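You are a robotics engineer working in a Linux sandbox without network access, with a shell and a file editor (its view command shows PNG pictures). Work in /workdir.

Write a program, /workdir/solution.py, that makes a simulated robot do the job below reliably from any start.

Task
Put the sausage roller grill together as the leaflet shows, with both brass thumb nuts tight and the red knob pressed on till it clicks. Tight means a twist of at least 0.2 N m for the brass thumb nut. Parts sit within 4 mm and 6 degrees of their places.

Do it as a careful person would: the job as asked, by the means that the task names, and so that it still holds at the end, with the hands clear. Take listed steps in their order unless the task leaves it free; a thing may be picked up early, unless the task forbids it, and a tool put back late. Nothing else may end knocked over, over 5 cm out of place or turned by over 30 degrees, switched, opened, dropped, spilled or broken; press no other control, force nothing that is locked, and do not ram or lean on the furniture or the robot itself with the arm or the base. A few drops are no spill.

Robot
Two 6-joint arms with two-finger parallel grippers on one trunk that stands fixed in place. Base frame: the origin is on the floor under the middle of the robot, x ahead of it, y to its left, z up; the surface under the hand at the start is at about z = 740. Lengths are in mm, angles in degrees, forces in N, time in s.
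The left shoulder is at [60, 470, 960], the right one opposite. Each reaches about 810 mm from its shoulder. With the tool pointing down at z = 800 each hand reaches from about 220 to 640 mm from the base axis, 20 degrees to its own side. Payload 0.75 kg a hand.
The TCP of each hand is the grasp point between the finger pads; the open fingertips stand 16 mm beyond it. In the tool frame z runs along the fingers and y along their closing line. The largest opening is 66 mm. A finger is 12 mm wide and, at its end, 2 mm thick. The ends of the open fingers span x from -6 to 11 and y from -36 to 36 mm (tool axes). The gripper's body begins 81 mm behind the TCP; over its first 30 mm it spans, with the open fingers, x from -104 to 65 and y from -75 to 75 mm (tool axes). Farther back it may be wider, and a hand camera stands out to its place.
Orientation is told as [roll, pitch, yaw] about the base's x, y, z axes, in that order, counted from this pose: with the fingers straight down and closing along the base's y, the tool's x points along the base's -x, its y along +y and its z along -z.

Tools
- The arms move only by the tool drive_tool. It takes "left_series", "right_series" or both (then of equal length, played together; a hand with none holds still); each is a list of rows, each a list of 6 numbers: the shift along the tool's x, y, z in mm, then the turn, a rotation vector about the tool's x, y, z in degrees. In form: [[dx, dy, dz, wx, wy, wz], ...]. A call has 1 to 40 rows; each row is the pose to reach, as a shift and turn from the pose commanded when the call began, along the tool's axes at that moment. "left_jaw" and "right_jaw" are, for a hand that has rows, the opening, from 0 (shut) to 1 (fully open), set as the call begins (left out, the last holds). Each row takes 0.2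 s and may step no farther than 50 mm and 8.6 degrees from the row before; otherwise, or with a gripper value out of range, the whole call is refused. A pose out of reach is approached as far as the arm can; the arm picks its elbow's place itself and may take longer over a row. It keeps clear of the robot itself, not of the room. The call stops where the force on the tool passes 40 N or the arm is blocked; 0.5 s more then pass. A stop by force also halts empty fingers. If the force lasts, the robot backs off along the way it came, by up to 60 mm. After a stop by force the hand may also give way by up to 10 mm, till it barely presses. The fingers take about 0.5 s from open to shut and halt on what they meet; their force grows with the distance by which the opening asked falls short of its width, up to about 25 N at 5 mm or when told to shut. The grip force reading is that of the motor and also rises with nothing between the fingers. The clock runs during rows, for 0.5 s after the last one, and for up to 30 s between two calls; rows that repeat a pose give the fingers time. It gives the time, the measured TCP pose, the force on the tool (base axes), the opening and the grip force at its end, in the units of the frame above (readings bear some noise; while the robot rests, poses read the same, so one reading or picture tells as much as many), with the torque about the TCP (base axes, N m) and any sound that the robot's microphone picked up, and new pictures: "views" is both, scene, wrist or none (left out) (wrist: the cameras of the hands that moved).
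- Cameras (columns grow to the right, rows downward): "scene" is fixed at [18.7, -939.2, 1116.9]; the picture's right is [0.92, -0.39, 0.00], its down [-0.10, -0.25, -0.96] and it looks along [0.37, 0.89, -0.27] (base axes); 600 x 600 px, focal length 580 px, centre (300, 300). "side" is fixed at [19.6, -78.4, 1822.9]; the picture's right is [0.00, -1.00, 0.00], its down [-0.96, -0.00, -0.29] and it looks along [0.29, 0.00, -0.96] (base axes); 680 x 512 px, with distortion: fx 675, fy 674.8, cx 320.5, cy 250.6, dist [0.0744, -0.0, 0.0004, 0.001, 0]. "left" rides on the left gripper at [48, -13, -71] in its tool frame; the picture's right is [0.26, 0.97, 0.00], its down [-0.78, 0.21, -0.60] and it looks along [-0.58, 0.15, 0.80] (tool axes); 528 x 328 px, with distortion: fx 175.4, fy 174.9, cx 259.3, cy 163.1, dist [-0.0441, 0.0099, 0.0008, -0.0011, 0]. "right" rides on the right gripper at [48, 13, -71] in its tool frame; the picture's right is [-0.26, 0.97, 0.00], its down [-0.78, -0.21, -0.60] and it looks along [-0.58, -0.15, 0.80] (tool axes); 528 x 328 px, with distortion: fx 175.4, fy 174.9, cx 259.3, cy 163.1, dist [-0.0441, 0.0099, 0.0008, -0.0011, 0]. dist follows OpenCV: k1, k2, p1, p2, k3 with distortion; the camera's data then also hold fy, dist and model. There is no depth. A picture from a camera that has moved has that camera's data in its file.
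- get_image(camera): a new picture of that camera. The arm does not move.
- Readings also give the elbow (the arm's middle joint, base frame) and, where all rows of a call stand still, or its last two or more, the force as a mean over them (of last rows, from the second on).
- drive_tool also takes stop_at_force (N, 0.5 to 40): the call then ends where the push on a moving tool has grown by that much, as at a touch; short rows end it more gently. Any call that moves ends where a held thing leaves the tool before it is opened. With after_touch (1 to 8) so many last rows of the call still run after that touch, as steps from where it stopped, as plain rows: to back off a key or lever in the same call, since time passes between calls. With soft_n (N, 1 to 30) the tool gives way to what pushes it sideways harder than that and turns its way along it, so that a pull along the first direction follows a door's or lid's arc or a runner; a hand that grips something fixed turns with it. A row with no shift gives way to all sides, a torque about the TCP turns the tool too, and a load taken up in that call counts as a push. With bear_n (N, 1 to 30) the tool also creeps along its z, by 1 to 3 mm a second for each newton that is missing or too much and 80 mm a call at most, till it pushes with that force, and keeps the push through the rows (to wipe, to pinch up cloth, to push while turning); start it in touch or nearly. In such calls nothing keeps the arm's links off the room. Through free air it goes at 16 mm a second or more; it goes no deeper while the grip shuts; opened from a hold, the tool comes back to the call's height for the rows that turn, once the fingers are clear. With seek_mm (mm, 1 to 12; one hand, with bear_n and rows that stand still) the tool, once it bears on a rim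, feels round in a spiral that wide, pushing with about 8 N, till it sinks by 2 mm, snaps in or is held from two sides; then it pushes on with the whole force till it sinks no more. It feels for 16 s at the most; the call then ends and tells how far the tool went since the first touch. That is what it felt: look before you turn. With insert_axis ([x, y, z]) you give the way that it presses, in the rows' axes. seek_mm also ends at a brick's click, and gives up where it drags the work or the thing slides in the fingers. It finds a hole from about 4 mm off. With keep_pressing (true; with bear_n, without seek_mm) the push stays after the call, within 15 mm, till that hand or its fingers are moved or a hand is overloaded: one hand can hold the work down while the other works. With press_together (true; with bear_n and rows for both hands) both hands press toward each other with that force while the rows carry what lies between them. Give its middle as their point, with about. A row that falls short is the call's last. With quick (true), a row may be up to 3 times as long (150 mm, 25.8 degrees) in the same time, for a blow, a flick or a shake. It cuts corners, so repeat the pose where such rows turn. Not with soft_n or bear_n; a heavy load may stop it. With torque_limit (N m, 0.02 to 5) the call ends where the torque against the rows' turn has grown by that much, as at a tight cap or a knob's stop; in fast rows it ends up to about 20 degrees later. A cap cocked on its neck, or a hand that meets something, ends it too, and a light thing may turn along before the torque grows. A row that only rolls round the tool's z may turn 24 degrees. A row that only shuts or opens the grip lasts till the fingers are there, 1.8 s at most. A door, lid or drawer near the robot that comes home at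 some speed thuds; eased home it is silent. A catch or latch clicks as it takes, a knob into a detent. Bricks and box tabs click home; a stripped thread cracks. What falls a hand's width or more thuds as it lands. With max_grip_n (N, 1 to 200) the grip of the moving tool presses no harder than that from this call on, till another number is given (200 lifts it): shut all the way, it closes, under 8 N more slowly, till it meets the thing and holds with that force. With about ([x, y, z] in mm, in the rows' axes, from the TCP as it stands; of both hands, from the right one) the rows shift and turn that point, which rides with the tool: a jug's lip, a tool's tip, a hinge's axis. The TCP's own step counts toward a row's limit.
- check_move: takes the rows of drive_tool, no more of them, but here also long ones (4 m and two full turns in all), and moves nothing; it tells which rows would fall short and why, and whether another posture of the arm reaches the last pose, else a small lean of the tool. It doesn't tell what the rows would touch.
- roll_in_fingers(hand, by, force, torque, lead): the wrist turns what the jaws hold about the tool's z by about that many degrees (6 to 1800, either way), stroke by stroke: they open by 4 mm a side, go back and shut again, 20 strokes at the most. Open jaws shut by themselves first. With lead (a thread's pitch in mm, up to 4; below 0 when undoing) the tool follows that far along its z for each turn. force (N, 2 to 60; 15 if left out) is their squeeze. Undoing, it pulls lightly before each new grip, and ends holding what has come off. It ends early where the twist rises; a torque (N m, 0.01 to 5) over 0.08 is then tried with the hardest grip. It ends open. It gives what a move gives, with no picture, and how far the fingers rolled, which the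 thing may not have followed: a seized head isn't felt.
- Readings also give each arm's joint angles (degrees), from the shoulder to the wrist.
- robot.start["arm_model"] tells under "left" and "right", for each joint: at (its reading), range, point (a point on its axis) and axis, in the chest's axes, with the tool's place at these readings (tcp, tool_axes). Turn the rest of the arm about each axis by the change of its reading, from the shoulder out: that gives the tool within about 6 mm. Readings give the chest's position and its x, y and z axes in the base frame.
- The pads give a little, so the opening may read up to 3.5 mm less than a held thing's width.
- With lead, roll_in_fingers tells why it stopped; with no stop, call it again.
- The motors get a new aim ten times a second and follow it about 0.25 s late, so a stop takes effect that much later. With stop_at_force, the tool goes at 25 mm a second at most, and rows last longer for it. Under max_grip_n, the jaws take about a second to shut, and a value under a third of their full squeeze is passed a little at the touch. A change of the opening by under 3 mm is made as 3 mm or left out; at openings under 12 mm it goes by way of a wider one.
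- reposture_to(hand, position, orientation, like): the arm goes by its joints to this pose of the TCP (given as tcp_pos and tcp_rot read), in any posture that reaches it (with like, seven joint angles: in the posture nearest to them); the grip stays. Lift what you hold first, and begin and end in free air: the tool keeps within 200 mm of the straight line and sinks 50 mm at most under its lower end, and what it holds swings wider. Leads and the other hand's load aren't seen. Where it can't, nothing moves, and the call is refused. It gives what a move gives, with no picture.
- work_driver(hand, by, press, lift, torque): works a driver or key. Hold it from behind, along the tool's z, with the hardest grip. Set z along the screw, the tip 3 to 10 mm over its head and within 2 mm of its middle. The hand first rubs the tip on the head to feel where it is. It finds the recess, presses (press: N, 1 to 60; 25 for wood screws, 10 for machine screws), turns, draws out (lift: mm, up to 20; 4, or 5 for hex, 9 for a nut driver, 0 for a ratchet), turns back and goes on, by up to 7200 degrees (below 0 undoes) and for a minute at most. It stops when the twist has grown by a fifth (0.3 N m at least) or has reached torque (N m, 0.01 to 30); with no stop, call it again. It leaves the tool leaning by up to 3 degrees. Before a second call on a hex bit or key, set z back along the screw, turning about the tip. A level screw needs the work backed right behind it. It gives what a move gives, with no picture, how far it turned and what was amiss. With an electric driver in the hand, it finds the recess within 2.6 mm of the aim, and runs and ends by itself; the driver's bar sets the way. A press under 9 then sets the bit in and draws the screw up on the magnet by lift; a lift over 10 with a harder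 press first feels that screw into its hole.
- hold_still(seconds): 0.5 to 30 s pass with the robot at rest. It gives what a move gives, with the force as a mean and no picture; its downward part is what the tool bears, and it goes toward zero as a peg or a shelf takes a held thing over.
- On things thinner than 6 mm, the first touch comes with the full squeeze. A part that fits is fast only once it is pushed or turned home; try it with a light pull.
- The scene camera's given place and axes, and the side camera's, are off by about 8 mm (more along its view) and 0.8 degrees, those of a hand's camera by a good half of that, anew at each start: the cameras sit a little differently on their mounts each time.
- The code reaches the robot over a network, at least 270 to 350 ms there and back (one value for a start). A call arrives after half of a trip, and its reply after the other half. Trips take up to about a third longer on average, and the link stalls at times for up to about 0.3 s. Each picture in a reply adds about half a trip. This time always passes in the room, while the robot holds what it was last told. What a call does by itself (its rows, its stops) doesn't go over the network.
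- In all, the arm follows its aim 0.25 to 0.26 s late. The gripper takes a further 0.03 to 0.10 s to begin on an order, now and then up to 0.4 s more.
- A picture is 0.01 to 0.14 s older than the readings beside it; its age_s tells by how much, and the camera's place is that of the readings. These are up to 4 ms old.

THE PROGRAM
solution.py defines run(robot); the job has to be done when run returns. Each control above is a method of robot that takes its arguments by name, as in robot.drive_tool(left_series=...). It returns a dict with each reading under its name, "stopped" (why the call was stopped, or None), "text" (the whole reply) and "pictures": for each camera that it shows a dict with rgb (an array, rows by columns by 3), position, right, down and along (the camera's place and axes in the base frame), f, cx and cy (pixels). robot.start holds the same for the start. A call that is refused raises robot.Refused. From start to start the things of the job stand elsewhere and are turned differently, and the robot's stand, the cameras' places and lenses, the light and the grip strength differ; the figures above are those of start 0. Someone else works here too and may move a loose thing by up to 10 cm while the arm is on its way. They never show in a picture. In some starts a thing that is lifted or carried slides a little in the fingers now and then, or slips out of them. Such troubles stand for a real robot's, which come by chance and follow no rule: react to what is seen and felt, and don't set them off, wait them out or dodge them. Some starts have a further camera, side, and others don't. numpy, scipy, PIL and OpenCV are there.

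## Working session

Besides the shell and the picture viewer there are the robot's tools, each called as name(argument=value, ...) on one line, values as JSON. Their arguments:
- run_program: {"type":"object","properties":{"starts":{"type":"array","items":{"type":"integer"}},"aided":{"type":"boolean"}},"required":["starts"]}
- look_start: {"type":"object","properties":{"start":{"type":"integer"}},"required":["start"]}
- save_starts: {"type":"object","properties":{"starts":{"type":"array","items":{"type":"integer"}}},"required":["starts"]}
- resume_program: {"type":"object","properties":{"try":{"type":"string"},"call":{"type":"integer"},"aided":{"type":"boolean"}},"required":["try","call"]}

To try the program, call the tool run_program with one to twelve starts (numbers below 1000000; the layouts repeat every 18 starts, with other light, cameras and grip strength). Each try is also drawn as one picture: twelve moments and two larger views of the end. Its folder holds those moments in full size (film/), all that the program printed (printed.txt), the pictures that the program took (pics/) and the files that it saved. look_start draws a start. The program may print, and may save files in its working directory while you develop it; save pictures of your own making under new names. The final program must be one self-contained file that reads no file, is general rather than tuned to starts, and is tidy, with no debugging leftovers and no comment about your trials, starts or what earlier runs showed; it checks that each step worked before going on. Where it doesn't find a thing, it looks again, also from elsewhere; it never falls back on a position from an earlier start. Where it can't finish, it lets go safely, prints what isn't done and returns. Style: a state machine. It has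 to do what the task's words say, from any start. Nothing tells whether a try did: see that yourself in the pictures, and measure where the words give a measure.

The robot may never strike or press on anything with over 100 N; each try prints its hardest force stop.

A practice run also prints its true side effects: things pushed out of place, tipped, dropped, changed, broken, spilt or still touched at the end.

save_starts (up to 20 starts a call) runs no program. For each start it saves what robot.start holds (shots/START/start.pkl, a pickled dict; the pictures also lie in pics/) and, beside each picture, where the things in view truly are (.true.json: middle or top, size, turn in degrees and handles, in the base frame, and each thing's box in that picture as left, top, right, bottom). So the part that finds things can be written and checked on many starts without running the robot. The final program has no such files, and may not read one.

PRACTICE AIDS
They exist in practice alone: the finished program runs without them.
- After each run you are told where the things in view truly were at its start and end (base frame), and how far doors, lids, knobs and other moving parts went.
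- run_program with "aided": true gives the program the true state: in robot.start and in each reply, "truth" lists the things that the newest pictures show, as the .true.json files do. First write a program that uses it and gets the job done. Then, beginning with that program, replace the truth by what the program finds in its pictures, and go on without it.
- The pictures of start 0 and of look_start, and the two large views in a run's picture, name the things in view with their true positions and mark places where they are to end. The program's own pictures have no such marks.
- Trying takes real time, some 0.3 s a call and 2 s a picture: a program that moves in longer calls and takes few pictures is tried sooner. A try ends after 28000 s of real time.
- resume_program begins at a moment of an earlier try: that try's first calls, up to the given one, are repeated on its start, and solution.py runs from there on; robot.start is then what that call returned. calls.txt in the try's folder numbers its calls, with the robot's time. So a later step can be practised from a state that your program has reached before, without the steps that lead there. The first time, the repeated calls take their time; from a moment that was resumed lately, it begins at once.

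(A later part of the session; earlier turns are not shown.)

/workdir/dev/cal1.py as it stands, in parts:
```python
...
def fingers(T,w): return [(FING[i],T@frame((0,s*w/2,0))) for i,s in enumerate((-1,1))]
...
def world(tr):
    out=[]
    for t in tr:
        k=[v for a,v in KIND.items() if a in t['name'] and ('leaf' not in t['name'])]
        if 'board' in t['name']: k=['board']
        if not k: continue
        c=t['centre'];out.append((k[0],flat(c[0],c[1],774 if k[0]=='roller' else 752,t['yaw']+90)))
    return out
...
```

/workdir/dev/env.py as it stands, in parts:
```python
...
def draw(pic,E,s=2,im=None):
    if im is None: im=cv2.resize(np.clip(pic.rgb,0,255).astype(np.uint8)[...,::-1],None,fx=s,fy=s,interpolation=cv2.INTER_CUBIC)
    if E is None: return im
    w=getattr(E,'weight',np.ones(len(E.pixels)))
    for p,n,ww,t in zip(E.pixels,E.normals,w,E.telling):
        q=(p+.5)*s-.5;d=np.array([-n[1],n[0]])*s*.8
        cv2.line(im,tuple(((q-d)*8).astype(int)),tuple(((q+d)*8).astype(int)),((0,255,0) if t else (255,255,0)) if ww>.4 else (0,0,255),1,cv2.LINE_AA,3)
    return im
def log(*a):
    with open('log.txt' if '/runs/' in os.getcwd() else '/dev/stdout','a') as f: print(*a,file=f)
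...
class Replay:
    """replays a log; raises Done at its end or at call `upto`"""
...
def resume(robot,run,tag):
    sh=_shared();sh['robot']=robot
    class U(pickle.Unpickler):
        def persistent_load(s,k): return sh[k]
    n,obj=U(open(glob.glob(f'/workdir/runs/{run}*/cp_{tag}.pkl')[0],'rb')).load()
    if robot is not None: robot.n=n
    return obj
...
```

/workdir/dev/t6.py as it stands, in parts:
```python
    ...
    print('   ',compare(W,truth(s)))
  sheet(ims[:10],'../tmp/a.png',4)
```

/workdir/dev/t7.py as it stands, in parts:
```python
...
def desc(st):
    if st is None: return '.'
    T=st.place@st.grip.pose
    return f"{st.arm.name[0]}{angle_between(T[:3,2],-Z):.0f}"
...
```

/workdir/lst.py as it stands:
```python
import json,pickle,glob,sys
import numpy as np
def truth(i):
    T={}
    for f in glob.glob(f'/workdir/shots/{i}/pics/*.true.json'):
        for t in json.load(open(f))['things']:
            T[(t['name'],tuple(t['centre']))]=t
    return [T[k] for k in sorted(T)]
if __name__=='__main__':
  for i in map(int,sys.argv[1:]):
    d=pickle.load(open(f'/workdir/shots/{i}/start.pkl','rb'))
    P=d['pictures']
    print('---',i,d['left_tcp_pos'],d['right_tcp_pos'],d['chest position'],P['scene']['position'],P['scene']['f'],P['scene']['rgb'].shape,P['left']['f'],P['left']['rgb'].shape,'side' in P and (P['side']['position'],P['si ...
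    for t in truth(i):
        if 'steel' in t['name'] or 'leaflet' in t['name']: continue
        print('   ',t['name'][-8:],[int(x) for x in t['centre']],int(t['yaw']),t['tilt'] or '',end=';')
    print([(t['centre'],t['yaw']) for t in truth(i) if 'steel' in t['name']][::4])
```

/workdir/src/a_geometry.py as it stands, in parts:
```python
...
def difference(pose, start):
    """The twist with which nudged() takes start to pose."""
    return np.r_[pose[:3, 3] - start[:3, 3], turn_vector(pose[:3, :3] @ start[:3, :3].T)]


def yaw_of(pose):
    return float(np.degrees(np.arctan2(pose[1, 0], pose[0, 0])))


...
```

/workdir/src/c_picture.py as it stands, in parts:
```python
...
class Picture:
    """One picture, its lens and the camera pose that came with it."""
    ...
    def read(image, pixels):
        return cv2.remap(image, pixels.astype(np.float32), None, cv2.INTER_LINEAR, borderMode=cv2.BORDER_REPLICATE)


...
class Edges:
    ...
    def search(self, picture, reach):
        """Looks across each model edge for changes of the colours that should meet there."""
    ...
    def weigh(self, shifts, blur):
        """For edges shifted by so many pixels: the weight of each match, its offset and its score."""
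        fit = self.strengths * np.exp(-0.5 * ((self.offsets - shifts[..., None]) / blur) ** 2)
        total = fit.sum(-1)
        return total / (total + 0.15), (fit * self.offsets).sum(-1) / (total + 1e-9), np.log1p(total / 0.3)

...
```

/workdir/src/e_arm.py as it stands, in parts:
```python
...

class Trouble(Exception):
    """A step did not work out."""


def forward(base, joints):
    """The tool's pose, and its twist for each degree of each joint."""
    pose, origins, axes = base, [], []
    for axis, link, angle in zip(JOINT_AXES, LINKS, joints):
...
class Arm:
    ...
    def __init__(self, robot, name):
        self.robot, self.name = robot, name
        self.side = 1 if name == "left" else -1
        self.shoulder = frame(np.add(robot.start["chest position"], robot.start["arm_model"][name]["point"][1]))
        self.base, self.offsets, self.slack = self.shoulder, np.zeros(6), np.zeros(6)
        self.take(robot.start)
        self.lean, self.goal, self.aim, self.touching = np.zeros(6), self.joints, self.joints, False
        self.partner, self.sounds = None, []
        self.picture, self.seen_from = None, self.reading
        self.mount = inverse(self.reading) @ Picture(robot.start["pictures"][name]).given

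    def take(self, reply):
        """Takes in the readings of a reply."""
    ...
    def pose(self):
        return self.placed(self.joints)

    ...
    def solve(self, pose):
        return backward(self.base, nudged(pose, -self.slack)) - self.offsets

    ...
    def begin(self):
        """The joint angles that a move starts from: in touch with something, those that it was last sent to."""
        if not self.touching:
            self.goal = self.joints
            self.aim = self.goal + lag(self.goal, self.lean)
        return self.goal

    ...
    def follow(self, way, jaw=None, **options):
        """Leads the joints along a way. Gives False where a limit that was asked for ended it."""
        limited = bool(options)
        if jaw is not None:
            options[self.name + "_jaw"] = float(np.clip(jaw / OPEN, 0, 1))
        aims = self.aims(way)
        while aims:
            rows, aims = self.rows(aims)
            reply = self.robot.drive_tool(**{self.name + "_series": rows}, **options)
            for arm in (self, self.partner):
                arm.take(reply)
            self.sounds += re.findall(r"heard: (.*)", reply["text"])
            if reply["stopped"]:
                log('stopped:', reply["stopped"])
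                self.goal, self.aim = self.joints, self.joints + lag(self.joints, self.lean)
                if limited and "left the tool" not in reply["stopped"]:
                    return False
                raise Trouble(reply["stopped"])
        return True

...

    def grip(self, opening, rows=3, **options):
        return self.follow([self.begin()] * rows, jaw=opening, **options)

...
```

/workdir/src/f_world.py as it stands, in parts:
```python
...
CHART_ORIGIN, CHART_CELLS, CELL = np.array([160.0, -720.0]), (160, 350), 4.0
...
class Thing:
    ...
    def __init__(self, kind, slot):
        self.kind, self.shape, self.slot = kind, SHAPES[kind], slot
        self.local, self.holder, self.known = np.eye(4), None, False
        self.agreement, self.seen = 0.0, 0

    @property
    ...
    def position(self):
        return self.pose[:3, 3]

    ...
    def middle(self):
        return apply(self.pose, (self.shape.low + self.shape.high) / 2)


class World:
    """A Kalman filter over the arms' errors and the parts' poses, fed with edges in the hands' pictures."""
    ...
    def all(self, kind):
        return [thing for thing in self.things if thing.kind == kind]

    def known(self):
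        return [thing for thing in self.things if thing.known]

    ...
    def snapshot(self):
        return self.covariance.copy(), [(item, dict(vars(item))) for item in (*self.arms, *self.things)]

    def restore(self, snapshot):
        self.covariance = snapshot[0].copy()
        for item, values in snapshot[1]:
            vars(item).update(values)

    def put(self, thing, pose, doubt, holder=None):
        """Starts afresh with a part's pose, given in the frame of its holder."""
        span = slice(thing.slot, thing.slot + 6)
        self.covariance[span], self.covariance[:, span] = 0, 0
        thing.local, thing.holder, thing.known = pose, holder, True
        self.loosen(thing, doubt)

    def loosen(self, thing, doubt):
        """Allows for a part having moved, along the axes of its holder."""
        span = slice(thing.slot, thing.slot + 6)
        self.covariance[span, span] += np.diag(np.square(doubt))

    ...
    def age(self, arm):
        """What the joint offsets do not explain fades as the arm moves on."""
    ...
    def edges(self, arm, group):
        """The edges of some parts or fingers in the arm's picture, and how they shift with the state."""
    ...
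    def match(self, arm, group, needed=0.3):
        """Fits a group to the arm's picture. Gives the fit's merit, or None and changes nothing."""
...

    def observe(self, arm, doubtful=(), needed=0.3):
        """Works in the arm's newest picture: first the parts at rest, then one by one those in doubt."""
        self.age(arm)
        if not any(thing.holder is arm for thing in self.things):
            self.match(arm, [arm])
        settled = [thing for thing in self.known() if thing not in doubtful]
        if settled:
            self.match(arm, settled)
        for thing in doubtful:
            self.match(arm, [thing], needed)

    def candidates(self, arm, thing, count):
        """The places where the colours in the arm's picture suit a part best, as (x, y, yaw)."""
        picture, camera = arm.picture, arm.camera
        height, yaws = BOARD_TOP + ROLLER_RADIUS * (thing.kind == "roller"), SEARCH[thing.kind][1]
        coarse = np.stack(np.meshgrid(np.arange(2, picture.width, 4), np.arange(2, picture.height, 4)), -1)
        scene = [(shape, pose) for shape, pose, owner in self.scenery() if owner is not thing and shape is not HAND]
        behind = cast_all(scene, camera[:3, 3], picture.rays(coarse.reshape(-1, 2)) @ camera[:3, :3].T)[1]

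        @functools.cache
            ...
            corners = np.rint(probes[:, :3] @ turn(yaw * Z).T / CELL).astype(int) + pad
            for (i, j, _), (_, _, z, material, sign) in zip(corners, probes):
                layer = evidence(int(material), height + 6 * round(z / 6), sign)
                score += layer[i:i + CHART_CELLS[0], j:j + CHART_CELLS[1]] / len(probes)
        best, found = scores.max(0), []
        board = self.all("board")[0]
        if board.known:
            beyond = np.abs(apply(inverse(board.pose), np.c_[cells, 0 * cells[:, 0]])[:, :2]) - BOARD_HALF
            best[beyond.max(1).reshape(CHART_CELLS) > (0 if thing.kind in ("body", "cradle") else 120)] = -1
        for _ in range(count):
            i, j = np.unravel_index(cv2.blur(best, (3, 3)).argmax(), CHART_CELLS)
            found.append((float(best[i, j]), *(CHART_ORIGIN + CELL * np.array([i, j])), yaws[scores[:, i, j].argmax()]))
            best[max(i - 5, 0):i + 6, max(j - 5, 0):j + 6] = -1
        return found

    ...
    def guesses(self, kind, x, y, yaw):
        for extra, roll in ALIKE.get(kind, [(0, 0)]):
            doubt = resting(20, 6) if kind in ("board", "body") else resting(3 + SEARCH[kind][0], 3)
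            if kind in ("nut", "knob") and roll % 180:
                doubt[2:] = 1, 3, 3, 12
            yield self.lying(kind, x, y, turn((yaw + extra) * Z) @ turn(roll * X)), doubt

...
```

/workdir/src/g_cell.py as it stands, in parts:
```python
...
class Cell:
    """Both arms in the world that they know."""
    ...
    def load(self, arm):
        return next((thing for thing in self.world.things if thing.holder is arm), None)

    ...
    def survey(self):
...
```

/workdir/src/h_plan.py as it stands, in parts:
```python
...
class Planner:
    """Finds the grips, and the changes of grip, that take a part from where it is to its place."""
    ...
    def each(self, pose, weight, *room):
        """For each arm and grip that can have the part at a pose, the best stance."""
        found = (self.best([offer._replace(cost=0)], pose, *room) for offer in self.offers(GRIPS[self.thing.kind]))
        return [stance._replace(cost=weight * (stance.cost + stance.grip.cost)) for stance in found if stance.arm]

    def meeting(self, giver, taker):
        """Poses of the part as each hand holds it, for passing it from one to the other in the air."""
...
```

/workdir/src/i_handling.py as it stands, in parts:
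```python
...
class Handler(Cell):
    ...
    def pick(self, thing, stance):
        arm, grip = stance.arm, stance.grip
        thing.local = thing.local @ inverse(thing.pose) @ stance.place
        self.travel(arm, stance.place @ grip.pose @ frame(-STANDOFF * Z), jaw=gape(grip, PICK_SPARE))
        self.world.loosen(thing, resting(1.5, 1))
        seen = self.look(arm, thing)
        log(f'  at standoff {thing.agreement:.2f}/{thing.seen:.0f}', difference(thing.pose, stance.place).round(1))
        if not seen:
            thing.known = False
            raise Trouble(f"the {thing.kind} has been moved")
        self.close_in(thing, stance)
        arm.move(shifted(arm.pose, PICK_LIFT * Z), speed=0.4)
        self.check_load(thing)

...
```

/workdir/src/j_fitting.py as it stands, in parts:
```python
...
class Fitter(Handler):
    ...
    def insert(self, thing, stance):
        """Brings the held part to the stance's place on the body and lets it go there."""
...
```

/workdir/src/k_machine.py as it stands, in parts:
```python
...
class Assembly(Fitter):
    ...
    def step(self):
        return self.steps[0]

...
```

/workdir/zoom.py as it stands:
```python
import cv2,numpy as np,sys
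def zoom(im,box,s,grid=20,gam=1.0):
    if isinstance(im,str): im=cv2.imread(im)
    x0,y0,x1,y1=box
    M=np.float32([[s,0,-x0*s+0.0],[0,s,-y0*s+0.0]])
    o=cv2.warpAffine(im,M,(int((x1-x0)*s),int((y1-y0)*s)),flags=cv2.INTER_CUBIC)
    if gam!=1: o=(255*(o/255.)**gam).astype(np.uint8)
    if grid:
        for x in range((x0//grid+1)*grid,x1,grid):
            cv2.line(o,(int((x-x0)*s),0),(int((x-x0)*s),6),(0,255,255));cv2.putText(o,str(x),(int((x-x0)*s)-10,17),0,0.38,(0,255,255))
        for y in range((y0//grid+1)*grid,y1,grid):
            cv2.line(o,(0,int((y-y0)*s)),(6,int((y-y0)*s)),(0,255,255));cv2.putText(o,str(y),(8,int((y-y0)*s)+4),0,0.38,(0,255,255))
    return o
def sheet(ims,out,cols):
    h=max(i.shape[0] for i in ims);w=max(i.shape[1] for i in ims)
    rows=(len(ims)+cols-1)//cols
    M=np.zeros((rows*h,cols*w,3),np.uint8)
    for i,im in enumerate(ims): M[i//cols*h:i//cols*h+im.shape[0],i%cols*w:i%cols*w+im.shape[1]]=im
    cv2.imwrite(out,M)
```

```bash
cd /workdir; export OMP_NUM_THREADS=1 OPENBLAS_NUM_THREADS=1; python - <<'E'
import sys;sys.path.insert(0,'/workdir')
from lst import truth
for i in range(18):
    T=truth(i)
    print(i,' '.join(f"{t['name'].split()[-1][:4]}({t['centre'][0]:.0f},{t['centre'][1]:.0f},{t['yaw']:.0f}{',T%d'%t['tilt'] if t['tilt'] else ''})" for t in T if 'steel' not in t['name'] and 'leaflet' not in t['name']))
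E
```

```text
0 bar(450,-462,-90) bar(450,-412,-90) boar(410,-60,-90) nut(266,-227,-48) nut(272,-346,149) pan(448,-295,-90) knob(293,-439,-131) crad(410,215,-90) body(412,-67,167)
1 bar(550,-462,-90) bar(550,-412,-90) boar(510,-60,-90) nut(362,-126,179) nut(366,-383,-99) pan(548,-295,-90) knob(370,-442,-14) crad(510,215,-90) body(520,-61,-90)
2 bar(500,-512,-90) bar(500,-462,-90) boar(460,-110,-90) nut(290,-43,-127,T54) nut(317,-406,131) pan(498,-345,-90) knob(348,-477,-113) crad(460,165,-90) body(470,-111,-90)
3 bar(450,-419,87) bar(489,-465,-91) boar(456,-62,-91) nut(282,-82,88,T90) nut(333,-320,-91) pan(490,-298,-91) knob(331,-369,-16) crad(460,213,-91) body(466,-63,-91)
4 bar(490,-513,-90) bar(599,-468,-94) boar(451,-111,-90) nut(308,-251,-76) nut(352,-363,82) pan(489,-346,-90) knob(338,-499,-147) crad(452,164,-90) body(461,-111,-90)
5 bar(450,-462,-90) bar(450,-412,-90) boar(410,-60,-90) nut(270,-159,-76) nut(292,-320,-90) pan(448,-295,-90) knob(312,-415,-120) crad(410,215,-90) body(420,-61,-90)
6 bar(500,-462,-90) bar(500,-412,-90) boar(460,-60,-90) nut(322,-138,-174) nut(341,-343,-19) pan(498,-295,-90) knob(345,-438,130) crad(460,215,-90) body(468,-72,-90)
7 bar(550,-412,-90) bar(560,-458,-100) boar(510,-60,-90) nut(384,-515,-1,T90) nut(400,-335,-63) pan(548,-295,-90) knob(412,-413,171) crad(510,215,-90) body(520,-61,-90)
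8 bar(500,-500,-90) bar(500,-450,-90) boar(458,-99,-90) nut(305,-124,-12) nut(349,-380,51) pan(497,-333,-90) knob(325,-507,36) crad(457,176,-90) body(468,-99,-90)
9 bar(550,-412,-90) bar(550,-362,-90) boar(510,-10,-90) nut(374,-342,-152) nut(377,-103,-84) pan(548,-245,-90) knob(407,-406,-86) crad(510,265,-90) body(520,-11,-90)
10 bar(552,-463,-90) bar(553,-513,-90) boar(509,-111,-90) nut(381,9,5) nut(405,-506,-64) pan(549,-346,-90) knob(390,-377,43) crad(507,164,-90) body(533,-95,80)
11 bar(491,-463,-90) bar(500,-412,-90) boar(460,-60,-90) nut(320,-235,-142) nut(342,-320,-90) pan(498,-295,-90) knob(345,-395,-90) crad(460,215,-90) body(438,-54,26)
12 bar(432,-400,88) bar(450,-462,-89) boar(403,-61,-89) nut(269,-178,-132) nut(289,-322,-89) pan(445,-295,-89) knob(294,-397,-89) crad(399,214,-89) body(413,-61,-89)
13 bar(475,-494,-91) bar(573,-451,84) boar(442,-91,-91) nut(299,-56,137) nut(403,-443,-102) pan(476,-327,-91) knob(333,-473,-53) crad(448,183,-91) body(452,-92,-91)
14 bar(500,-512,-90) bar(500,-462,-90) boar(460,-110,-90) nut(306,-284,27) nut(342,-370,-90) pan(498,-345,-90) knob(345,-445,-90) crad(460,165,-90) body(478,-78,11)
15 bar(500,-512,-90) bar(500,-462,-90) boar(460,-110,-90) nut(306,-206,-54) nut(339,-498,-157) pan(498,-345,-90) knob(320,-426,-163) crad(460,165,-90) body(470,-111,-90)
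16 bar(550,-562,-90) bar(550,-512,-90) boar(510,-160,-90) nut(341,-169,-151,T59) nut(376,-427,-146) pan(548,-395,-90) knob(365,-501,44) crad(510,115,-90) body(534,-161,-93)
17 bar(482,-340,-91) bar(507,-289,91) boar(447,63,-91) nut(311,-13,-92) nut(338,-283,130) pan(483,-173,-91) knob(335,-344,-62) crad(451,338,-91) body(457,62,-91)
```

```bash
cd /workdir; sed -n 449,520p runs/022_start33/calls.txt | cut -c1-150; tail -42 runs/022_start33/printed.txt | cut -c1-220 | tail -24
```

```text
449 668.2 s get_image
450 677.5 s drive_tool
451 677.8 s get_image
452 680.1 s drive_tool
453 680.5 s get_image
454 682.6 s drive_tool
455 690.6 s drive_tool
456 692.7 s drive_tool
457 694.3 s drive_tool
458 702.4 s drive_tool
459 704.4 s drive_tool
460 704.8 s get_image
461 706.3 s drive_tool
462 708.1 s drive_tool
463 717.8 s drive_tool
464 720.0 s drive_tool
465 721.7 s drive_tool
466 729.7 s drive_tool
467 731.8 s drive_tool
468 732.1 s get_image
469 733.6 s drive_tool
470 734.9 s drive_tool
471 736.1 s drive_tool
472 738.0 s drive_tool
473 746.0 s drive_tool
474 748.1 s drive_tool
475 749.5 s drive_tool
476 757.6 s drive_tool
477 759.8 s drive_tool
478 760.2 s get_image
479 761.7 s drive_tool
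480 762.9 s drive_tool
481 764.8 s drive_tool
482 773.0 s drive_tool
483 775.1 s drive_tool
484 776.7 s drive_tool
485 784.8 s drive_tool
486 786.8 s drive_tool
487 787.2 s get_image
488 788.7 s drive_tool
489 789.9 s drive_tool
490 791.2 s drive_tool
491 793.0 s drive_tool
492 801.1 s drive_tool
493 803.2 s drive_tool
494 804.9 s drive_tool
495 812.9 s drive_tool
496 815.0 s drive_tool
497 815.3 s get_image
498 816.8 s drive_tool
499 818.7 s drive_tool
500 826.7 s drive_tool
501 829.0 s drive_tool
502 830.6 s drive_tool
503 838.7 s drive_tool
504 840.9 s drive_tool
505 841.2 s get_image
506 842.7 s drive_tool
507 844.0 s drive_tool
508 845.2 s drive_tool
509 847.1 s drive_tool
510 853.7 s drive_tool
511 855.0 s drive_tool
512 856.2 s drive_tool
513 857.5 s drive_tool
514 858.7 s drive_tool
515 860.0 s drive_tool
516 861.4 s drive_tool
517 863.0 s drive_tool
518 863.4 s get_image
519 868.4 s drive_tool
520 868.8 s get_image
  checked [0.  0.1 0.1] 0.73/44
== choose the knob 1106.0
checkpoint theknob call 626
== fetch the knob 1106.0
plan [('r', 0, [1.0, 0.0, 23.0]), ('r', 0, [1.0, 0.0, 23.0])]
  at standoff 0.80/52 [-1.2  0.6 -0.  -0.  -0.  -0. ]
  gripped knob 34.8 [ 1.   0.2 -0.2  0.  -0.3  0.4]
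  load 0.73/68 [-0.7 -0.1  0.4 -0.1 -0.8  0. ]
== fit the knob 1126.1
  load 0.79/68 [-0.2  0.   0.1 -0.  -0.5 -0. ]
  steer [[-1.0, -0.4, -0.3]] 0.79/68 0.65/260
  steer [[-0.4, -0.1, 0.1]] 0.79/68 0.66/253
  load 0.79/68 [-0.  0.  0. -0. -0. -0.]
  lowered [[0.0, 0.2, -8.9]] [0.5 0.6 3.7]
  down [[0.1, 0.3, -0.4]] [-7.4 -4.8  2.9]
  released [[0.3, 0.2, -1.0]] 0.84/51
checkpoint theknobin call 656
== fasten the knob 1157.9
poke right 0.0 [ 4.   0.  40.5]
  pressed [ 0.5  0.6 -0.7  0.7 -0.9  0.2] [-3.1 -2.9 17.8] []
== check the knob 1170.7
  checked [ 0.3  0.3 -0.3] 0.74/42
== choose [] 1170.7
== withdraw [] 1170.7
```

```bash
cd /workdir; cat dev/base0.py dev/t11.py; ls -la runs/022_start33/pics | head -5; ls runs/022_start33/pics | wc -l; du -sh runs; df -h /workdir | tail -1
```

```text
import numpy as np, pickle, os, sys, time, cv2
from scipy.spatial.transform import Rotation as Rot
R0=np.diag([-1.,1,-1])
def mk(p,R):
    T=np.eye(4);T[:3,:3]=R;T[:3,3]=p;return T
def rpy(a): return Rot.from_euler('xyz',a,degrees=True).as_matrix()@R0
def pose(r,h): return mk(r[h+'_tcp_pos'],rpy(r[h+'_tcp_rot']))
def rv(v): return Rot.from_rotvec(v,degrees=True).as_matrix()
def torv(R): return Rot.from_matrix(R).as_rotvec(degrees=True)
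def down(yaw=0,tilt=0,az=0):
    # tool leaning by tilt with tip pointing toward azimuth az
    a=np.radians(az)
    return rv(tilt*np.array([np.sin(a),-np.cos(a),0]))@rv([0,0,yaw])@R0
class Rec:
    def __init__(s,robot):
        s.r=robot;s.start=robot.start;s.Refused=robot.Refused;s.f=open('log.pkl','wb');pickle.dump(('start',{},robot.start),s.f)
    def __getattr__(s,n):
        def f(**k):
            r=getattr(s.r,n)(**k);pickle.dump((n,k,r),s.f);s.f.flush();return r
        return f
def load(p):
    out=[];f=open(p,'rb')
    while True:
        try: out.append(pickle.load(f))
        except EOFError: return out
class H:
    def __init__(s,robot,h):
        s.robot=robot;s.h=h;s.r=robot.start;s.cmd=pose(s.r,h)
    def rep(s,T):
        a=Rot.from_matrix(T[:3,:3]@R0).as_euler('xyz',degrees=True)
        s.r=s.robot.reposture_to(hand=s.h,position=T[:3,3].tolist(),orientation=a.tolist());s.cmd=T.copy();return s.r
    def go(s,T,step=45,rstep=8,hold=0,**k):
        D=np.linalg.inv(s.cmd)@T;w=torv(D[:3,:3]);d=D[:3,3]
        n=int(max(1,np.ceil(np.linalg.norm(d)/step),np.ceil(np.linalg.norm(w)/rstep)))
        rows=[np.r_[d*i/n,w*i/n].tolist() for i in range(1,n+1)];rows+=[rows[-1]]*hold
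        if 'jaw' in k: k[s.h+'_jaw']=k.pop('jaw')
        s.r=s.robot.drive_tool(**{s.h+'_series':rows},**k);s.cmd=T.copy();return s.r
    def show(s,tag=''):
        r=s.r;h=s.h
        print(tag,r['t'],r[h+'_tcp_pos'],r[h+'_tcp_rot'],'F',r[h+'_contact_force'],'w',r[h+'_gripper_width'],r[h+'_finger_force'],r['stopped'] or '')
    def pic(s): return s.robot.get_image(camera=s.h)['pictures'][s.h]
from env import *
# commanded joints (by accumulating rows) against reached joints
def track(run,h):
    L=load(glob.glob(f'/workdir/runs/{run}*/log.pkl')[0])
    class R: start=L[0][2]
    A=Arm(R,h);cmd=A.reading.copy();out=[]
    for i,(n,k,r) in enumerate(L[1:],1):
        if n!='drive_tool': continue
        q0=A.joints;c0=backward(A.shoulder,cmd);A.take(r)
        if h+'_series' in k:
            row=np.array(k[h+'_series'][-1]);cmd=cmd@frame(row[:3],turn(row[3:]))
            if r['stopped'] or 'bear_n' in k: break
            Jm=forward(A.shoulder,A.joints)[1].copy();Jm[:3]/=RAD*1000
            tau=Jm.T@np.r_[A.force,A.torque]
            out.append(np.r_[i,len(k[h+'_series']),c0,backward(A.shoulder,cmd),q0,A.joints,tau,A.opening])
    return np.array(out)
if __name__=='__main__':
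    D=track('022','right');np.save('../tmp/trR.npy',D);print(D.shape)
    for d in D:
        if int(sys.argv[1])<=d[0]<=int(sys.argv[2]):
            c0,c1,q0,q1,tau=d[2:32].reshape(5,6)
            f=lambda v:' '.join(f'{x:5.2f}' for x in v)
            print(int(d[0]),int(d[1]),'|dc',f(c1-c0),'|dq',f(q1-q0),'|lag',f(c1-q1),'|tau',f(tau[:3]))
    print(q1)
total 35156
drwxr-xr-x 2 agent agent  12288 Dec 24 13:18 .
drwxr-xr-x 4 agent agent   4096 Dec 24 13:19 ..
-rw-r--r-- 1 agent agent    274 Jan  1  1970 000_left.json
-rw-r--r-- 1 agent agent 243073 Jan  1  1970 000_left.png
312
1.4G	runs
/dev/vda        252G  3.0G   79G   4% /
```

```bash
cd /workdir/dev; export OMP_NUM_THREADS=1 OPENBLAS_NUM_THREADS=1; ls ../runs | tail -12; cat > t12.py <<'E'
from env import *
from t7 import desc
A=resume(None,'023_start27','bar2')
for t in A.world.things: print(t.kind,t.position.round(),round(yaw_of(t.pose)))
for a in A.arms: print(a.name,a.offsets)
for bar in A.world.all('bar'):
    P=Planner(A,bar);t0=time.time()
    picks=P.each(bar.pose,.5);places=P.each(A.body.pose@A.step.seat,1.5,32,8)
    f=lambda s:(desc(s),round(s.grip.pose[0,3]),round(np.degrees(np.arcsin(s.grip.pose[0,2]))),round(s.cost,1))
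    print([f(s) for s in picks]);print([f(s) for s in places]);print(time.time()-t0)
    n=0
    for pk in picks:
        for pl in places:
            if pk.arm is not pl.arm and P.meeting(pk,pl)[0] is not None: n+=1;print(f(pk),f(pl),end=';')
    print(n,time.time()-t0)
E
python t12.py
```

```text
015_start16
016_start16
017_start15
018_start15
019_start15
020_start15
021_start15
022_start33
023_start19
023_start27
023_start28
023_start33
board [513. -21. 752.] -1
body [523. -21. 752.] -1
cradle [517. 255. 752.] -1
pan [ 560. -257.  752.] -1
bar [ 549. -373.  752.] -1
bar [274. -43. 748.] -90
knob [ 405. -416.  752.] 0
nut [ 373. -352.  752.] 0
nut [ 379. -112.  752.] 0
roller [402. 256. 774.] -1
roller [459. 255. 774.] -1
roller [518. 256. 773.] -1
roller [576. 255. 773.] -1
roller [634. 254. 773.] -1
left [-0.47  0.38 -0.11 -1.5  -0.32 -0.86]
right [-1.43  0.45 -0.03  3.3  -0.03 -2.28]
[('r30', -4, 30, np.float64(2.6)), ('r20', -1, 20, np.float64(0.9)), ('r10', 1, 10, np.float64(0.5)), ('r0', 3, 0, np.float64(0.4)), ('r10', 5, -10, np.float64(0.5)), ('r20', 7, -20, np.float64(1.0)), ('r30', 9, -30, np.float64(2.6)), ('r40', -26, 40, np.float64(3.8)), ('r20', -21, 20, np.float64(1.3)), ('r10', -19, 10, np.float64(0.9)), ('r0', -17, 0, np.float64(0.7)), ('r10', -15, -10, np.float64(0.8)), ('r20', -13, -20, np.float64(1.3)), ('r30', -11, -30, np.float64(2.7)), ('r30', 16, 30, np.float64(2.7)), ('r20', 19, 20, np.float64(1.2)), ('r10', 21, 10, np.float64(0.9)), ('r0', 23, 0, np.float64(0.7)), ('r10', 25, -10, np.float64(1.1)), ('r20', 27, -20, np.float64(1.4)), ('r40', -46, 40, np.float64(4.7)), ('r20', -41, 20, np.float64(2.4)), ('r10', -39, 10, np.float64(1.8)), ('r0', -37, 0, np.float64(1.7)), ('r10', -35, -10, np.float64(1.8)), ('r20', -33, -20, np.float64(2.1)), ('r30',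 -31, -30, np.float64(3.4)), ('r30', 36, 30, np.float64(3.3)), ('r20', 39, 20, np.float64(2.1)), ('r10', 41, 10, np.float64(1.8)), ('r0', 43, 0, np.float64(1.8)), ('r10', 45, -10, np.float64(2.3)), ('r20', 47, -20, np.float64(2.4))]
[('l50', -8, 50, np.float64(8.1)), ('l40', -6, 40, np.float64(5.3)), ('l30', -4, 30, np.float64(3.0)), ('l20', -1, 20, np.float64(1.4)), ('l10', 1, 10, np.float64(1.0)), ('l10', 5, -10, np.float64(0.9)), ('l20', 7, -20, np.float64(1.7)), ('l30', 9, -30, np.float64(3.3)), ('l40', 11, -40, np.float64(5.4)), ('l50', 12, -50, np.float64(8.1)), ('l50', -28, 50, np.float64(9.1)), ('l40', -26, 40, np.float64(6.2)), ('l30', -24, 30, np.float64(4.0)), ('l20', -21, 20, np.float64(2.4)), ('l10', -19, 10, np.float64(1.4)), ('l10', -15, -10, np.float64(5.6)), ('l20', -13, -20, np.float64(2.7)), ('l30', -11, -30, np.float64(4.2)), ('l40', -9, -40, np.float64(6.3)), ('l40', 14, 40, np.float64(6.2)), ('l30', 16, 30, np.float64(4.0)), ('l20', 19, 20, np.float64(2.4)), ('l0', 23, 0, np.float64(6.0)), ('l10', 25, -10, np.float64(1.8)), ('l20', 27, -20, np.float64(2.7)), ('l30', 29, -30, np.float64(4.2)), ('l40', 31, -40, np.float64(6.3)), ('l50', 32, -50, np.float64(9.0)), ('l50', -48, 50, np.float64(12.0)), ('l40', -46, 40, np.float64(9.1)), ('l30', -44, 30, np.float64(6.9)), ('l20', -41, 20, np.float64(5.3)), ('l10', -39, 10, np.float64(4.3)), ('l0', -37, 0, np.float64(4.6)), ('l20', -33, -20, np.float64(5.8)), ('l30', -31, -30, np.float64(7.1)), ('l50', 32, 50, np.float64(11.9)), ('l40', 34, 40, np.float64(9.1)), ('l30', 36, 30, np.float64(6.8)), ('l20', 39, 20, np.float64(6.0)), ('l0', 43, 0, np.float64(4.5)), ('l10', 45, -10, np.float64(4.7)), ('l20', 47, -20, np.float64(5.6)), ('l30', 49, -30, np.float64(7.1)), ('l40', 51, -40, np.float64(9.2)), ('l50', 52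, -50, np.float64(11.9))]
0.603095293045044
('r30', -4, 30, np.float64(2.6)) ('l50', 32, -50, np.float64(9.0));('r30', -4, 30, np.float64(2.6)) ('l40', 51, -40, np.float64(9.2));('r30', -4, 30, np.float64(2.6)) ('l50', 52, -50, np.float64(11.9));('r20', -1, 20, np.float64(0.9)) ('l50', 52, -50, np.float64(11.9));('r10', 5, -10, np.float64(0.5)) ('l50', 52, -50, np.float64(11.9));('r20', 7, -20, np.float64(1.0)) ('l50', -28, 50, np.float64(9.1));('r20', 7, -20, np.float64(1.0)) ('l50', -48, 50, np.float64(12.0));('r20', 7, -20, np.float64(1.0)) ('l40', 51, -40, np.float64(9.2));('r20', 7, -20, np.float64(1.0)) ('l50', 52, -50, np.float64(11.9));('r30', 9, -30, np.float64(2.6)) ('l50', -28, 50, np.float64(9.1));('r30', 9, -30, np.float64(2.6)) ('l50', 32, -50, np.float64(9.0));('r30', 9, -30, np.float64(2.6)) ('l50', -48, 50, np.float64(12.0));('r30', 9, -30, np.float64(2.6)) ('l40', -46, 40, np.float64(9.1));('r30', 9, -30, np.float64(2.6)) ('l30', 49, -30, np.float64(7.1));('r30', 9, -30, np.float64(2.6)) ('l40', 51, -40, np.float64(9.2));('r30', 9, -30, np.float64(2.6)) ('l50', 52, -50, np.float64(11.9));('r40', -26, 40, np.float64(3.8)) ('l40', 11, -40, np.float64(5.4));('r40', -26, 40, np.float64(3.8)) ('l50', 12, -50, np.float64(8.1));('r40', -26, 40, np.float64(3.8)) ('l50', -28, 50, np.float64(9.1));('r40', -26, 40, np.float64(3.8)) ('l30', 29, -30, np.float64(4.2));('r40', -26, 40, np.float64(3.8)) ('l40', 31, -40, np.float64(6.3));('r40', -26, 40, np.float64(3.8)) ('l50', 32, -50, np.float64(9.0));('r40', -26, 40, np.float64(3.8)) ('l50', -48, 50, np.float64(12.0));('r40', -26, 40, np.float64(3.8)) ('l40', -46, 40, np.float64(9.1));('r40', -26, 40, np.float64(3.8)) ('l20', 47, -20, np.float64(5.6));('r40', -26, 40, np.float64(3.8)) ('l30', 49, -30, np.float64(7.1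));('r40', -26, 40, np.float64(3.8)) ('l40', 51, -40, np.float64(9.2));('r40', -26, 40, np.float64(3.8)) ('l50', 52, -50, np.float64(11.9));('r20', -21, 20, np.float64(1.3)) ('l50', 32, -50, np.float64(9.0));('r20', -21, 20, np.float64(1.3)) ('l40', 51, -40, np.float64(9.2));('r20', -21, 20, np.float64(1.3)) ('l50', 52, -50, np.float64(11.9));('r20', -13, -20, np.float64(1.3)) ('l50', -48, 50, np.float64(12.0));('r30', -11, -30, np.float64(2.7)) ('l50', -48, 50, np.float64(12.0));('r30', -11, -30, np.float64(2.7)) ('l50', 52, -50, np.float64(11.9));('r30', 16, 30, np.float64(2.7)) ('l50', 52, -50, np.float64(11.9));('r10', 25, -10, np.float64(1.1)) ('l50', 32, -50, np.float64(9.0));('r10', 25, -10, np.float64(1.1)) ('l50', -48, 50, np.float64(12.0));('r10', 25, -10, np.float64(1.1)) ('l40', 51, -40, np.float64(9.2));('r10', 25, -10, np.float64(1.1)) ('l50', 52, -50, np.float64(11.9));('r20', 27, -20, np.float64(1.4)) ('l50', -8, 50, np.float64(8.1));('r20', 27, -20, np.float64(1.4)) ('l50', -28, 50, np.float64(9.1));('r20', 27, -20, np.float64(1.4)) ('l40', 31, -40, np.float64(6.3));('r20', 27, -20, np.float64(1.4)) ('l50', 32, -50, np.float64(9.0));('r20', 27, -20, np.float64(1.4)) ('l50', -48, 50, np.float64(12.0));('r20', 27, -20, np.float64(1.4)) ('l40', -46, 40, np.float64(9.1));('r20', 27, -20, np.float64(1.4)) ('l30', 49, -30, np.float64(7.1));('r20', 27, -20, np.float64(1.4)) ('l40', 51, -40, np.float64(9.2));('r20', 27, -20, np.float64(1.4)) ('l50', 52, -50, np.float64(11.9));('r40', -46, 40, np.float64(4.7)) ('l50', -8, 50, np.float64(8.1));('r40', -46, 40, np.float64(4.7)) ('l30', 9, -30, np.float64(3.3));('r40', -46, 40, np.float64(4.7)) ('l40', 11, -40, np.float64(5.4));('r40', -46, 40, np.float64(4.7)) ('l50', 12, -50, np.float64(8.1));('r40', -46, 40, np.float64(4.7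)) ('l50', -28, 50, np.float64(9.1));('r40', -46, 40, np.float64(4.7)) ('l40', -26, 40, np.float64(6.2));('r40', -46, 40, np.float64(4.7)) ('l40', -9, -40, np.float64(6.3));('r40', -46, 40, np.float64(4.7)) ('l20', 27, -20, np.float64(2.7));('r40', -46, 40, np.float64(4.7)) ('l30', 29, -30, np.float64(4.2));('r40', -46, 40, np.float64(4.7)) ('l40', 31, -40, np.float64(6.3));('r40', -46, 40, np.float64(4.7)) ('l50', 32, -50, np.float64(9.0));('r40', -46, 40, np.float64(4.7)) ('l50', -48, 50, np.float64(12.0));('r40', -46, 40, np.float64(4.7)) ('l40', -46, 40, np.float64(9.1));('r40', -46, 40, np.float64(4.7)) ('l30', -44, 30, np.float64(6.9));('r40', -46, 40, np.float64(4.7)) ('l10', 45, -10, np.float64(4.7));('r40', -46, 40, np.float64(4.7)) ('l20', 47, -20, np.float64(5.6));('r40', -46, 40, np.float64(4.7)) ('l30', 49, -30, np.float64(7.1));('r40', -46, 40, np.float64(4.7)) ('l40', 51, -40, np.float64(9.2));('r40', -46, 40, np.float64(4.7)) ('l50', 52, -50, np.float64(11.9));('r20', -41, 20, np.float64(2.4)) ('l50', 12, -50, np.float64(8.1));('r20', -41, 20, np.float64(2.4)) ('l40', 31, -40, np.float64(6.3));('r20', -41, 20, np.float64(2.4)) ('l50', 32, -50, np.float64(9.0));('r20', -41, 20, np.float64(2.4)) ('l50', -48, 50, np.float64(12.0));('r20', -41, 20, np.float64(2.4)) ('l30', 49, -30, np.float64(7.1));('r20', -41, 20, np.float64(2.4)) ('l40', 51, -40, np.float64(9.2));('r20', -41, 20, np.float64(2.4)) ('l50', 52, -50, np.float64(11.9));('r10', -39, 10, np.float64(1.8)) ('l50', 52, -50, np.float64(11.9));('r0', 43, 0, np.float64(1.8)) ('l50', -28, 50, np.float64(9.1));('r0', 43, 0, np.float64(1.8)) ('l50', 32, -50, np.float64(9.0));('r0', 43, 0, np.float64(1.8)) ('l50', -48, 50, np.float64(12.0));('r0', 43, 0, np.float64(1.8)) ('l40', 51, -40, np.float64(9.2));('r0',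 43, 0, np.float64(1.8)) ('l50', 52, -50, np.float64(11.9));('r10', 45, -10, np.float64(2.3)) ('l50', 12, -50, np.float64(8.1));('r10', 45, -10, np.float64(2.3)) ('l50', -28, 50, np.float64(9.1));('r10', 45, -10, np.float64(2.3)) ('l40', 31, -40, np.float64(6.3));('r10', 45, -10, np.float64(2.3)) ('l50', 32, -50, np.float64(9.0));('r10', 45, -10, np.float64(2.3)) ('l50', -48, 50, np.float64(12.0));('r10', 45, -10, np.float64(2.3)) ('l40', -46, 40, np.float64(9.1));('r10', 45, -10, np.float64(2.3)) ('l30', 49, -30, np.float64(7.1));('r10', 45, -10, np.float64(2.3)) ('l40', 51, -40, np.float64(9.2));('r10', 45, -10, np.float64(2.3)) ('l50', 52, -50, np.float64(11.9));('r20', 47, -20, np.float64(2.4)) ('l50', -8, 50, np.float64(8.1));('r20', 47, -20, np.float64(2.4)) ('l40', 11, -40, np.float64(5.4));('r20', 47, -20, np.float64(2.4)) ('l50', 12, -50, np.float64(8.1));('r20', 47, -20, np.float64(2.4)) ('l50', -28, 50, np.float64(9.1));('r20', 47, -20, np.float64(2.4)) ('l40', -26, 40, np.float64(6.2));('r20', 47, -20, np.float64(2.4)) ('l30', 29, -30, np.float64(4.2));('r20', 47, -20, np.float64(2.4)) ('l40', 31, -40, np.float64(6.3));('r20', 47, -20, np.float64(2.4)) ('l50', 32, -50, np.float64(9.0));('r20', 47, -20, np.float64(2.4)) ('l50', -48, 50, np.float64(12.0));('r20', 47, -20, np.float64(2.4)) ('l40', -46, 40, np.float64(9.1));('r20', 47, -20, np.float64(2.4)) ('l30', -44, 30, np.float64(6.9));('r20', 47, -20, np.float64(2.4)) ('l20', 47, -20, np.float64(5.6));('r20', 47, -20, np.float64(2.4)) ('l30', 49, -30, np.float64(7.1));('r20', 47, -20, np.float64(2.4)) ('l40', 51, -40, np.float64(9.2));('r20', 47, -20, np.float64(2.4)) ('l50', 52, -50, np.float64(11.9));104 1.4147038459777832
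[]
[('l50', -8, 50, np.float64(8.1)), ('l40', -6, 40, np.float64(5.3)), ('l30', -4, 30, np.float64(3.0)), ('l20', -1, 20, np.float64(1.4)), ('l10', 1, 10, np.float64(1.0)), ('l10', 5, -10, np.float64(0.9)), ('l20', 7, -20, np.float64(1.7)), ('l30', 9, -30, np.float64(3.3)), ('l40', 11, -40, np.float64(5.4)), ('l50', 12, -50, np.float64(8.1)), ('l50', -28, 50, np.float64(9.1)), ('l40', -26, 40, np.float64(6.2)), ('l30', -24, 30, np.float64(4.0)), ('l20', -21, 20, np.float64(2.4)), ('l10', -19, 10, np.float64(1.4)), ('l10', -15, -10, np.float64(5.6)), ('l20', -13, -20, np.float64(2.7)), ('l30', -11, -30, np.float64(4.2)), ('l40', -9, -40, np.float64(6.3)), ('l40', 14, 40, np.float64(6.2)), ('l30', 16, 30, np.float64(4.0)), ('l20', 19, 20, np.float64(2.4)), ('l0', 23, 0, np.float64(6.0)), ('l10', 25, -10, np.float64(1.8)), ('l20', 27, -20, np.float64(2.7)), ('l30', 29, -30, np.float64(4.2)), ('l40', 31, -40, np.float64(6.3)), ('l50', 32, -50, np.float64(9.0)), ('l50', -48, 50, np.float64(12.0)), ('l40', -46, 40, np.float64(9.1)), ('l30', -44, 30, np.float64(6.9)), ('l20', -41, 20, np.float64(5.3)), ('l10', -39, 10, np.float64(4.3)), ('l0', -37, 0, np.float64(4.6)), ('l20', -33, -20, np.float64(5.8)), ('l30', -31, -30, np.float64(7.1)), ('l50', 32, 50, np.float64(11.9)), ('l40', 34, 40, np.float64(9.1)), ('l30', 36, 30, np.float64(6.8)), ('l20', 39, 20, np.float64(6.0)), ('l0', 43, 0, np.float64(4.5)), ('l10', 45, -10, np.float64(4.7)), ('l20', 47, -20, np.float64(5.6)), ('l30', 49, -30, np.float64(7.1)), ('l40', 51, -40, np.float64(9.2)), ('l50', 52, -50, np.float64(11.9))]
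0.40123486518859863
0 0.40124034881591797
```

```bash
cd /workdir/dev; export OMP_NUM_THREADS=1 OPENBLAS_NUM_THREADS=1; cat > t13.py <<'E'
from env import *
import env
run=sys.argv[1]
R=Replay(run);C=Cell(R);W=C.world
of=World.find;ims=[]
def find(s,arm,thing):
    r=of(s,arm,thing)
    print(R.i,arm.name,thing.kind,r,thing.position.round(),round(yaw_of(thing.pose)),f'{thing.agreement:.2f}/{thing.seen:.0f}',[round(c[0],2) for c in s.candidates(arm,thing,3)] if not r else '')
    if r and thing.kind in sys.argv[2:]:
        E,_=s.edges(arm,[thing]);E.search(arm.picture,4);E.weight=E.weigh(np.zeros(len(E.points)),1.)[0];ims.append(draw(arm.picture,E,1.2))
    return r
World.find=find
try: C.survey()
except Done as e: print('done',e)
if ims: sheet(ims,'../tmp/a.png',2)
E
python t13.py 023_start27 bar
```

```text
2 right board True [523. -30. 752.] -4 0.67/164 
5 left cradle False [0. 0. 0.] 0 0.00/0 [0.65, 0.62, 0.64]
8 right cradle False [0. 0. 0.] 0 0.00/0 [0.58, 0.6, 0.52]
10 left cradle True [517. 248. 752.] -1 0.58/330 
12 left cradle True [517. 248. 752.] 0 0.61/323 
14 right body True [527. -27. 752.] -2 0.52/135 
16 right body True [525. -22. 752.] -1 0.68/192 
16 right pan True [ 563. -260.  752.] -1 0.74/123 
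16 right bar True [ 551. -377.  752.] -1 0.81/92 
16 right bar False [0. 0. 0.] 0 0.00/0 [0.81, 0.8, 0.73]
18 right bar True [277. -44. 748.] -91 0.67/45 
18 right knob False [-0.  0.  0.] 0 0.00/0 [0.39, 0.39, 0.37]
20 right knob False [-0.  0.  0.] 0 0.00/0 [0.37, 0.37, 0.36]
22 left knob False [-0.  0.  0.] 0 0.00/0 [0.32, 0.3, 0.3]
25 right knob True [ 404. -415.  752.] 0 0.83/13 
27 right knob True [ 405. -416.  752.] 0 0.85/41 
27 right nut True [ 372. -351.  752.] 0 0.72/39 
29 right nut True [ 373. -352.  752.] 0 0.84/40 
29 right nut False [ 0.  0. -0.] 0 0.00/0 [0.58, 0.47, 0.39]
31 right nut True [ 365. -112.  765.] 90 0.73/10 
33 right nut True [ 379. -112.  752.] 0 0.83/40 
```

View /workdir/tmp/a.png

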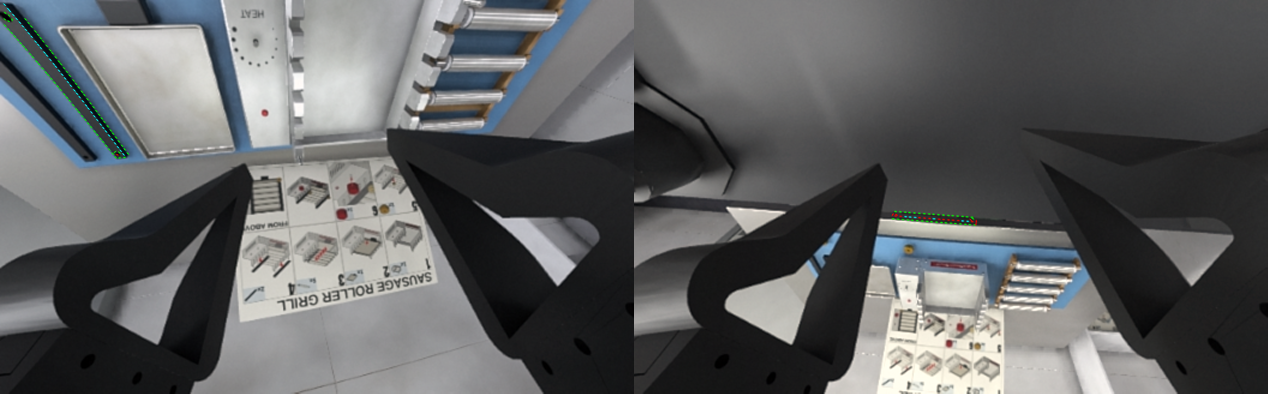

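```bash
cd /workdir; cp -r src tmp/src_ctx4; python - <<'E'
import re
def sub(path, old, new, count=1):
    s=open(path).read()
    assert old in s, (path, old)
    open(path,'w').write(s.replace(old,new,count))

# ---- arm
p='src/e_arm.py'
sub(p,'''class Trouble(Exception):
    """A step did not work out."""
''','''class Trouble(Exception):
    """A step did not work out."""


class Dropped(Trouble):
    """A part has slipped out of the fingers."""
''')
sub(p,'''        self.partner, self.sounds = None, []''','''        self.partner, self.sounds, self.gripped = None, [], 0.0''')
sub(p,'''                if limited and "left the tool" not in reply["stopped"]:
                    return False
                raise Trouble(reply["stopped"])''','''                if "left the tool" in reply["stopped"]:
                    raise Dropped(reply["stopped"])
                if not limited:
                    raise Trouble(reply["stopped"])
                return False''')
sub(p,'''    def grip(self, opening''','''    def wiggle(self, pose, rows=24):
        """Goes slowly to a pose while the wrist circles a little, so that what the hand holds finds its way in."""
        start, share, phase = self.begin(), np.arange(1, rows + 1) / rows, np.arange(rows) * 65 * RAD
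        way = start + share[:, None] * (self.solve(pose) - start)
        way[:-1, 3:5] += (np.c_[np.cos(phase), np.sin(phase)] * (0.2 + 0.5 * share[:, None]))[:-1]
        self.follow(way)

    def grip(self, opening''')

# ---- world
p='src/f_world.py'
s=open(p).read()
a=s.index('    def observe(self');b=s.index('    def candidates(self')
s=s[:a]+'''    def observe(self, arm, but=None):
        """Works in what the arm's newest picture shows of its fingers, and of the known parts but one."""
        self.age(arm)
        if not any(thing.holder is arm for thing in self.things):
            self.match(arm, [arm])
        settled = [thing for thing in self.known() if thing is not but]
        if settled:
            self.match(arm, settled)

    def track(self, arm, thing, doubts, needed):
        """Fits a part that may have moved by one of some doubts; each further doubt has to fit clearly better."""
        before, best = self.snapshot(), (-np.inf, None)
        for rank, doubt in enumerate(doubts):
            self.loosen(thing, doubt)
            merit = self.match(arm, [thing], needed)
            log(f'      track {thing.kind} {rank} {thing.agreement:.2f}/{thing.seen:.0f}', merit and round(merit, 1), difference(thing.local, dict(before[1])[thing]["local"]).round(1))
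            if merit is not None and merit - 3.5 * rank > best[0]:
                best = merit - 3.5 * rank, self.snapshot()
            self.restore(before)
        self.restore(best[1] or before)
        return best[1] is not None

'''+s[b:]
s=s.replace('''        self.local, self.holder, self.known = np.eye(4), None, False
        self.agreement, self.seen = 0.0, 0
''','''        self.local, self.holder, self.known, self.met = np.eye(4), None, False, False
        self.agreement, self.seen = 0.0, 0
''')
s=s.replace('''        thing.local, thing.holder, thing.known = pose, holder, True
''','''        thing.local, thing.holder, thing.known, thing.met = pose, holder, True, True
''')
s=s.replace('''            best[beyond.max(1).reshape(CHART_CELLS) > (0 if thing.kind in ("body", "cradle") else 120)] = -1
''','''            beyond = beyond.max(1).reshape(CHART_CELLS)
            best[beyond > 10] -= 0.15 * (thing.kind not in ("nut", "knob"))
            best[beyond > (0 if thing.kind in ("body", "cradle") else 120)] = -1
''')
open(p,'w').write(s)
E
cd dev; export OMP_NUM_THREADS=1 OPENBLAS_NUM_THREADS=1; cat > t14.py <<'E'
from env import *
# the false bar: its colour score
import glob
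L=load(glob.glob('/workdir/runs/023_start27/log.pkl')[0])
A=resume(None,'023_start27','bar2');W=A.world
for t in W.things: t.met=True
b=W.all('bar')[1];b.known=False
for i in (16,18,20,25,27):
    for a in A.arms: a.take(L[i-1][2])
    arm=A.right;arm.picture=Picture(L[i][2]['pictures']['right']);W.observe(arm)
    print(i,np.round(W.candidates(arm,b,3),2).tolist())
    for score,*spot in W.candidates(arm,b,3):
        sn=W.snapshot()
        for pose,doubt in W.guesses('bar',*spot):
            W.put(b,pose,doubt);m=W.match(arm,[b],.56);print('   ',m and round(m,1),f'{b.agreement:.2f}/{b.seen:.0f}',b.middle.round(),end=';');W.restore(sn)
        print()
E
python t14.py
```

```text
16 [[0.71, 548.0, -420.0, -3.0], [0.64, 596.0, -420.0, 0.0], [0.64, 696.0, 16.0, -90.0]]
    25.4 0.80/65 [ 548. -423.  757.];    19.3 0.72/62 [ 547. -421.  760.];
    16.8 0.62/79 [ 596. -424.  757.];    12.8 0.57/76 [ 596. -422.  760.];
    None 0.27/45 [696.  16. 745.];    None 0.33/47 [696.  16. 748.];
18 [[0.8, 256.0, 48.0, -90.0], [0.78, 256.0, -8.0, 87.0], [0.76, 256.0, 76.0, -90.0]]
    4.2 0.64/46 [271.  49. 745.];    4.6 0.63/45 [270.  48. 748.];
    5.0 0.67/45 [271.  -9. 745.];    7.4 0.70/42 [269.  -8. 748.];
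    3.4 0.63/45 [271.  76. 745.];    3.6 0.62/45 [270.  76. 748.];
20 [[0.81, 256.0, -8.0, 87.0], [0.71, 256.0, 44.0, 87.0], [0.68, 256.0, 84.0, 87.0]]
    3.0 0.57/46 [268.  -9. 745.];    None 0.46/42 [256.  -8. 748.];
    None 0.52/46 [256.  44. 745.];    None 0.50/42 [256.  44. 748.];
    None 0.51/46 [256.  84. 745.];    None 0.52/42 [256.  84. 748.];
25 [[0.68, 484.0, -420.0, -3.0], [0.65, 540.0, -420.0, 0.0], [0.61, 452.0, -420.0, -3.0]]
    8.9 0.62/44 [ 488. -423.  757.];    9.7 0.65/41 [ 487. -420.  760.];
    11.2 0.71/40 [ 545. -423.  757.];    10.8 0.74/33 [ 543. -421.  760.];
    None 0.36/58 [ 452. -420.  757.];    None 0.39/50 [ 452. -420.  760.];
27 [[0.84, 544.0, -420.0, 0.0], [0.71, 516.0, -420.0, -3.0], [0.69, 488.0, -420.0, 0.0]]
    26.3 0.79/71 [ 549. -423.  757.];    None 0.43/62 [ 544. -420.  760.];
    14.4 0.63/69 [ 512. -423.  757.];    None 0.35/66 [ 516. -420.  760.];
    12.4 0.59/67 [ 491. -423.  757.];    None 0.36/62 [ 488. -420.  760.];
```

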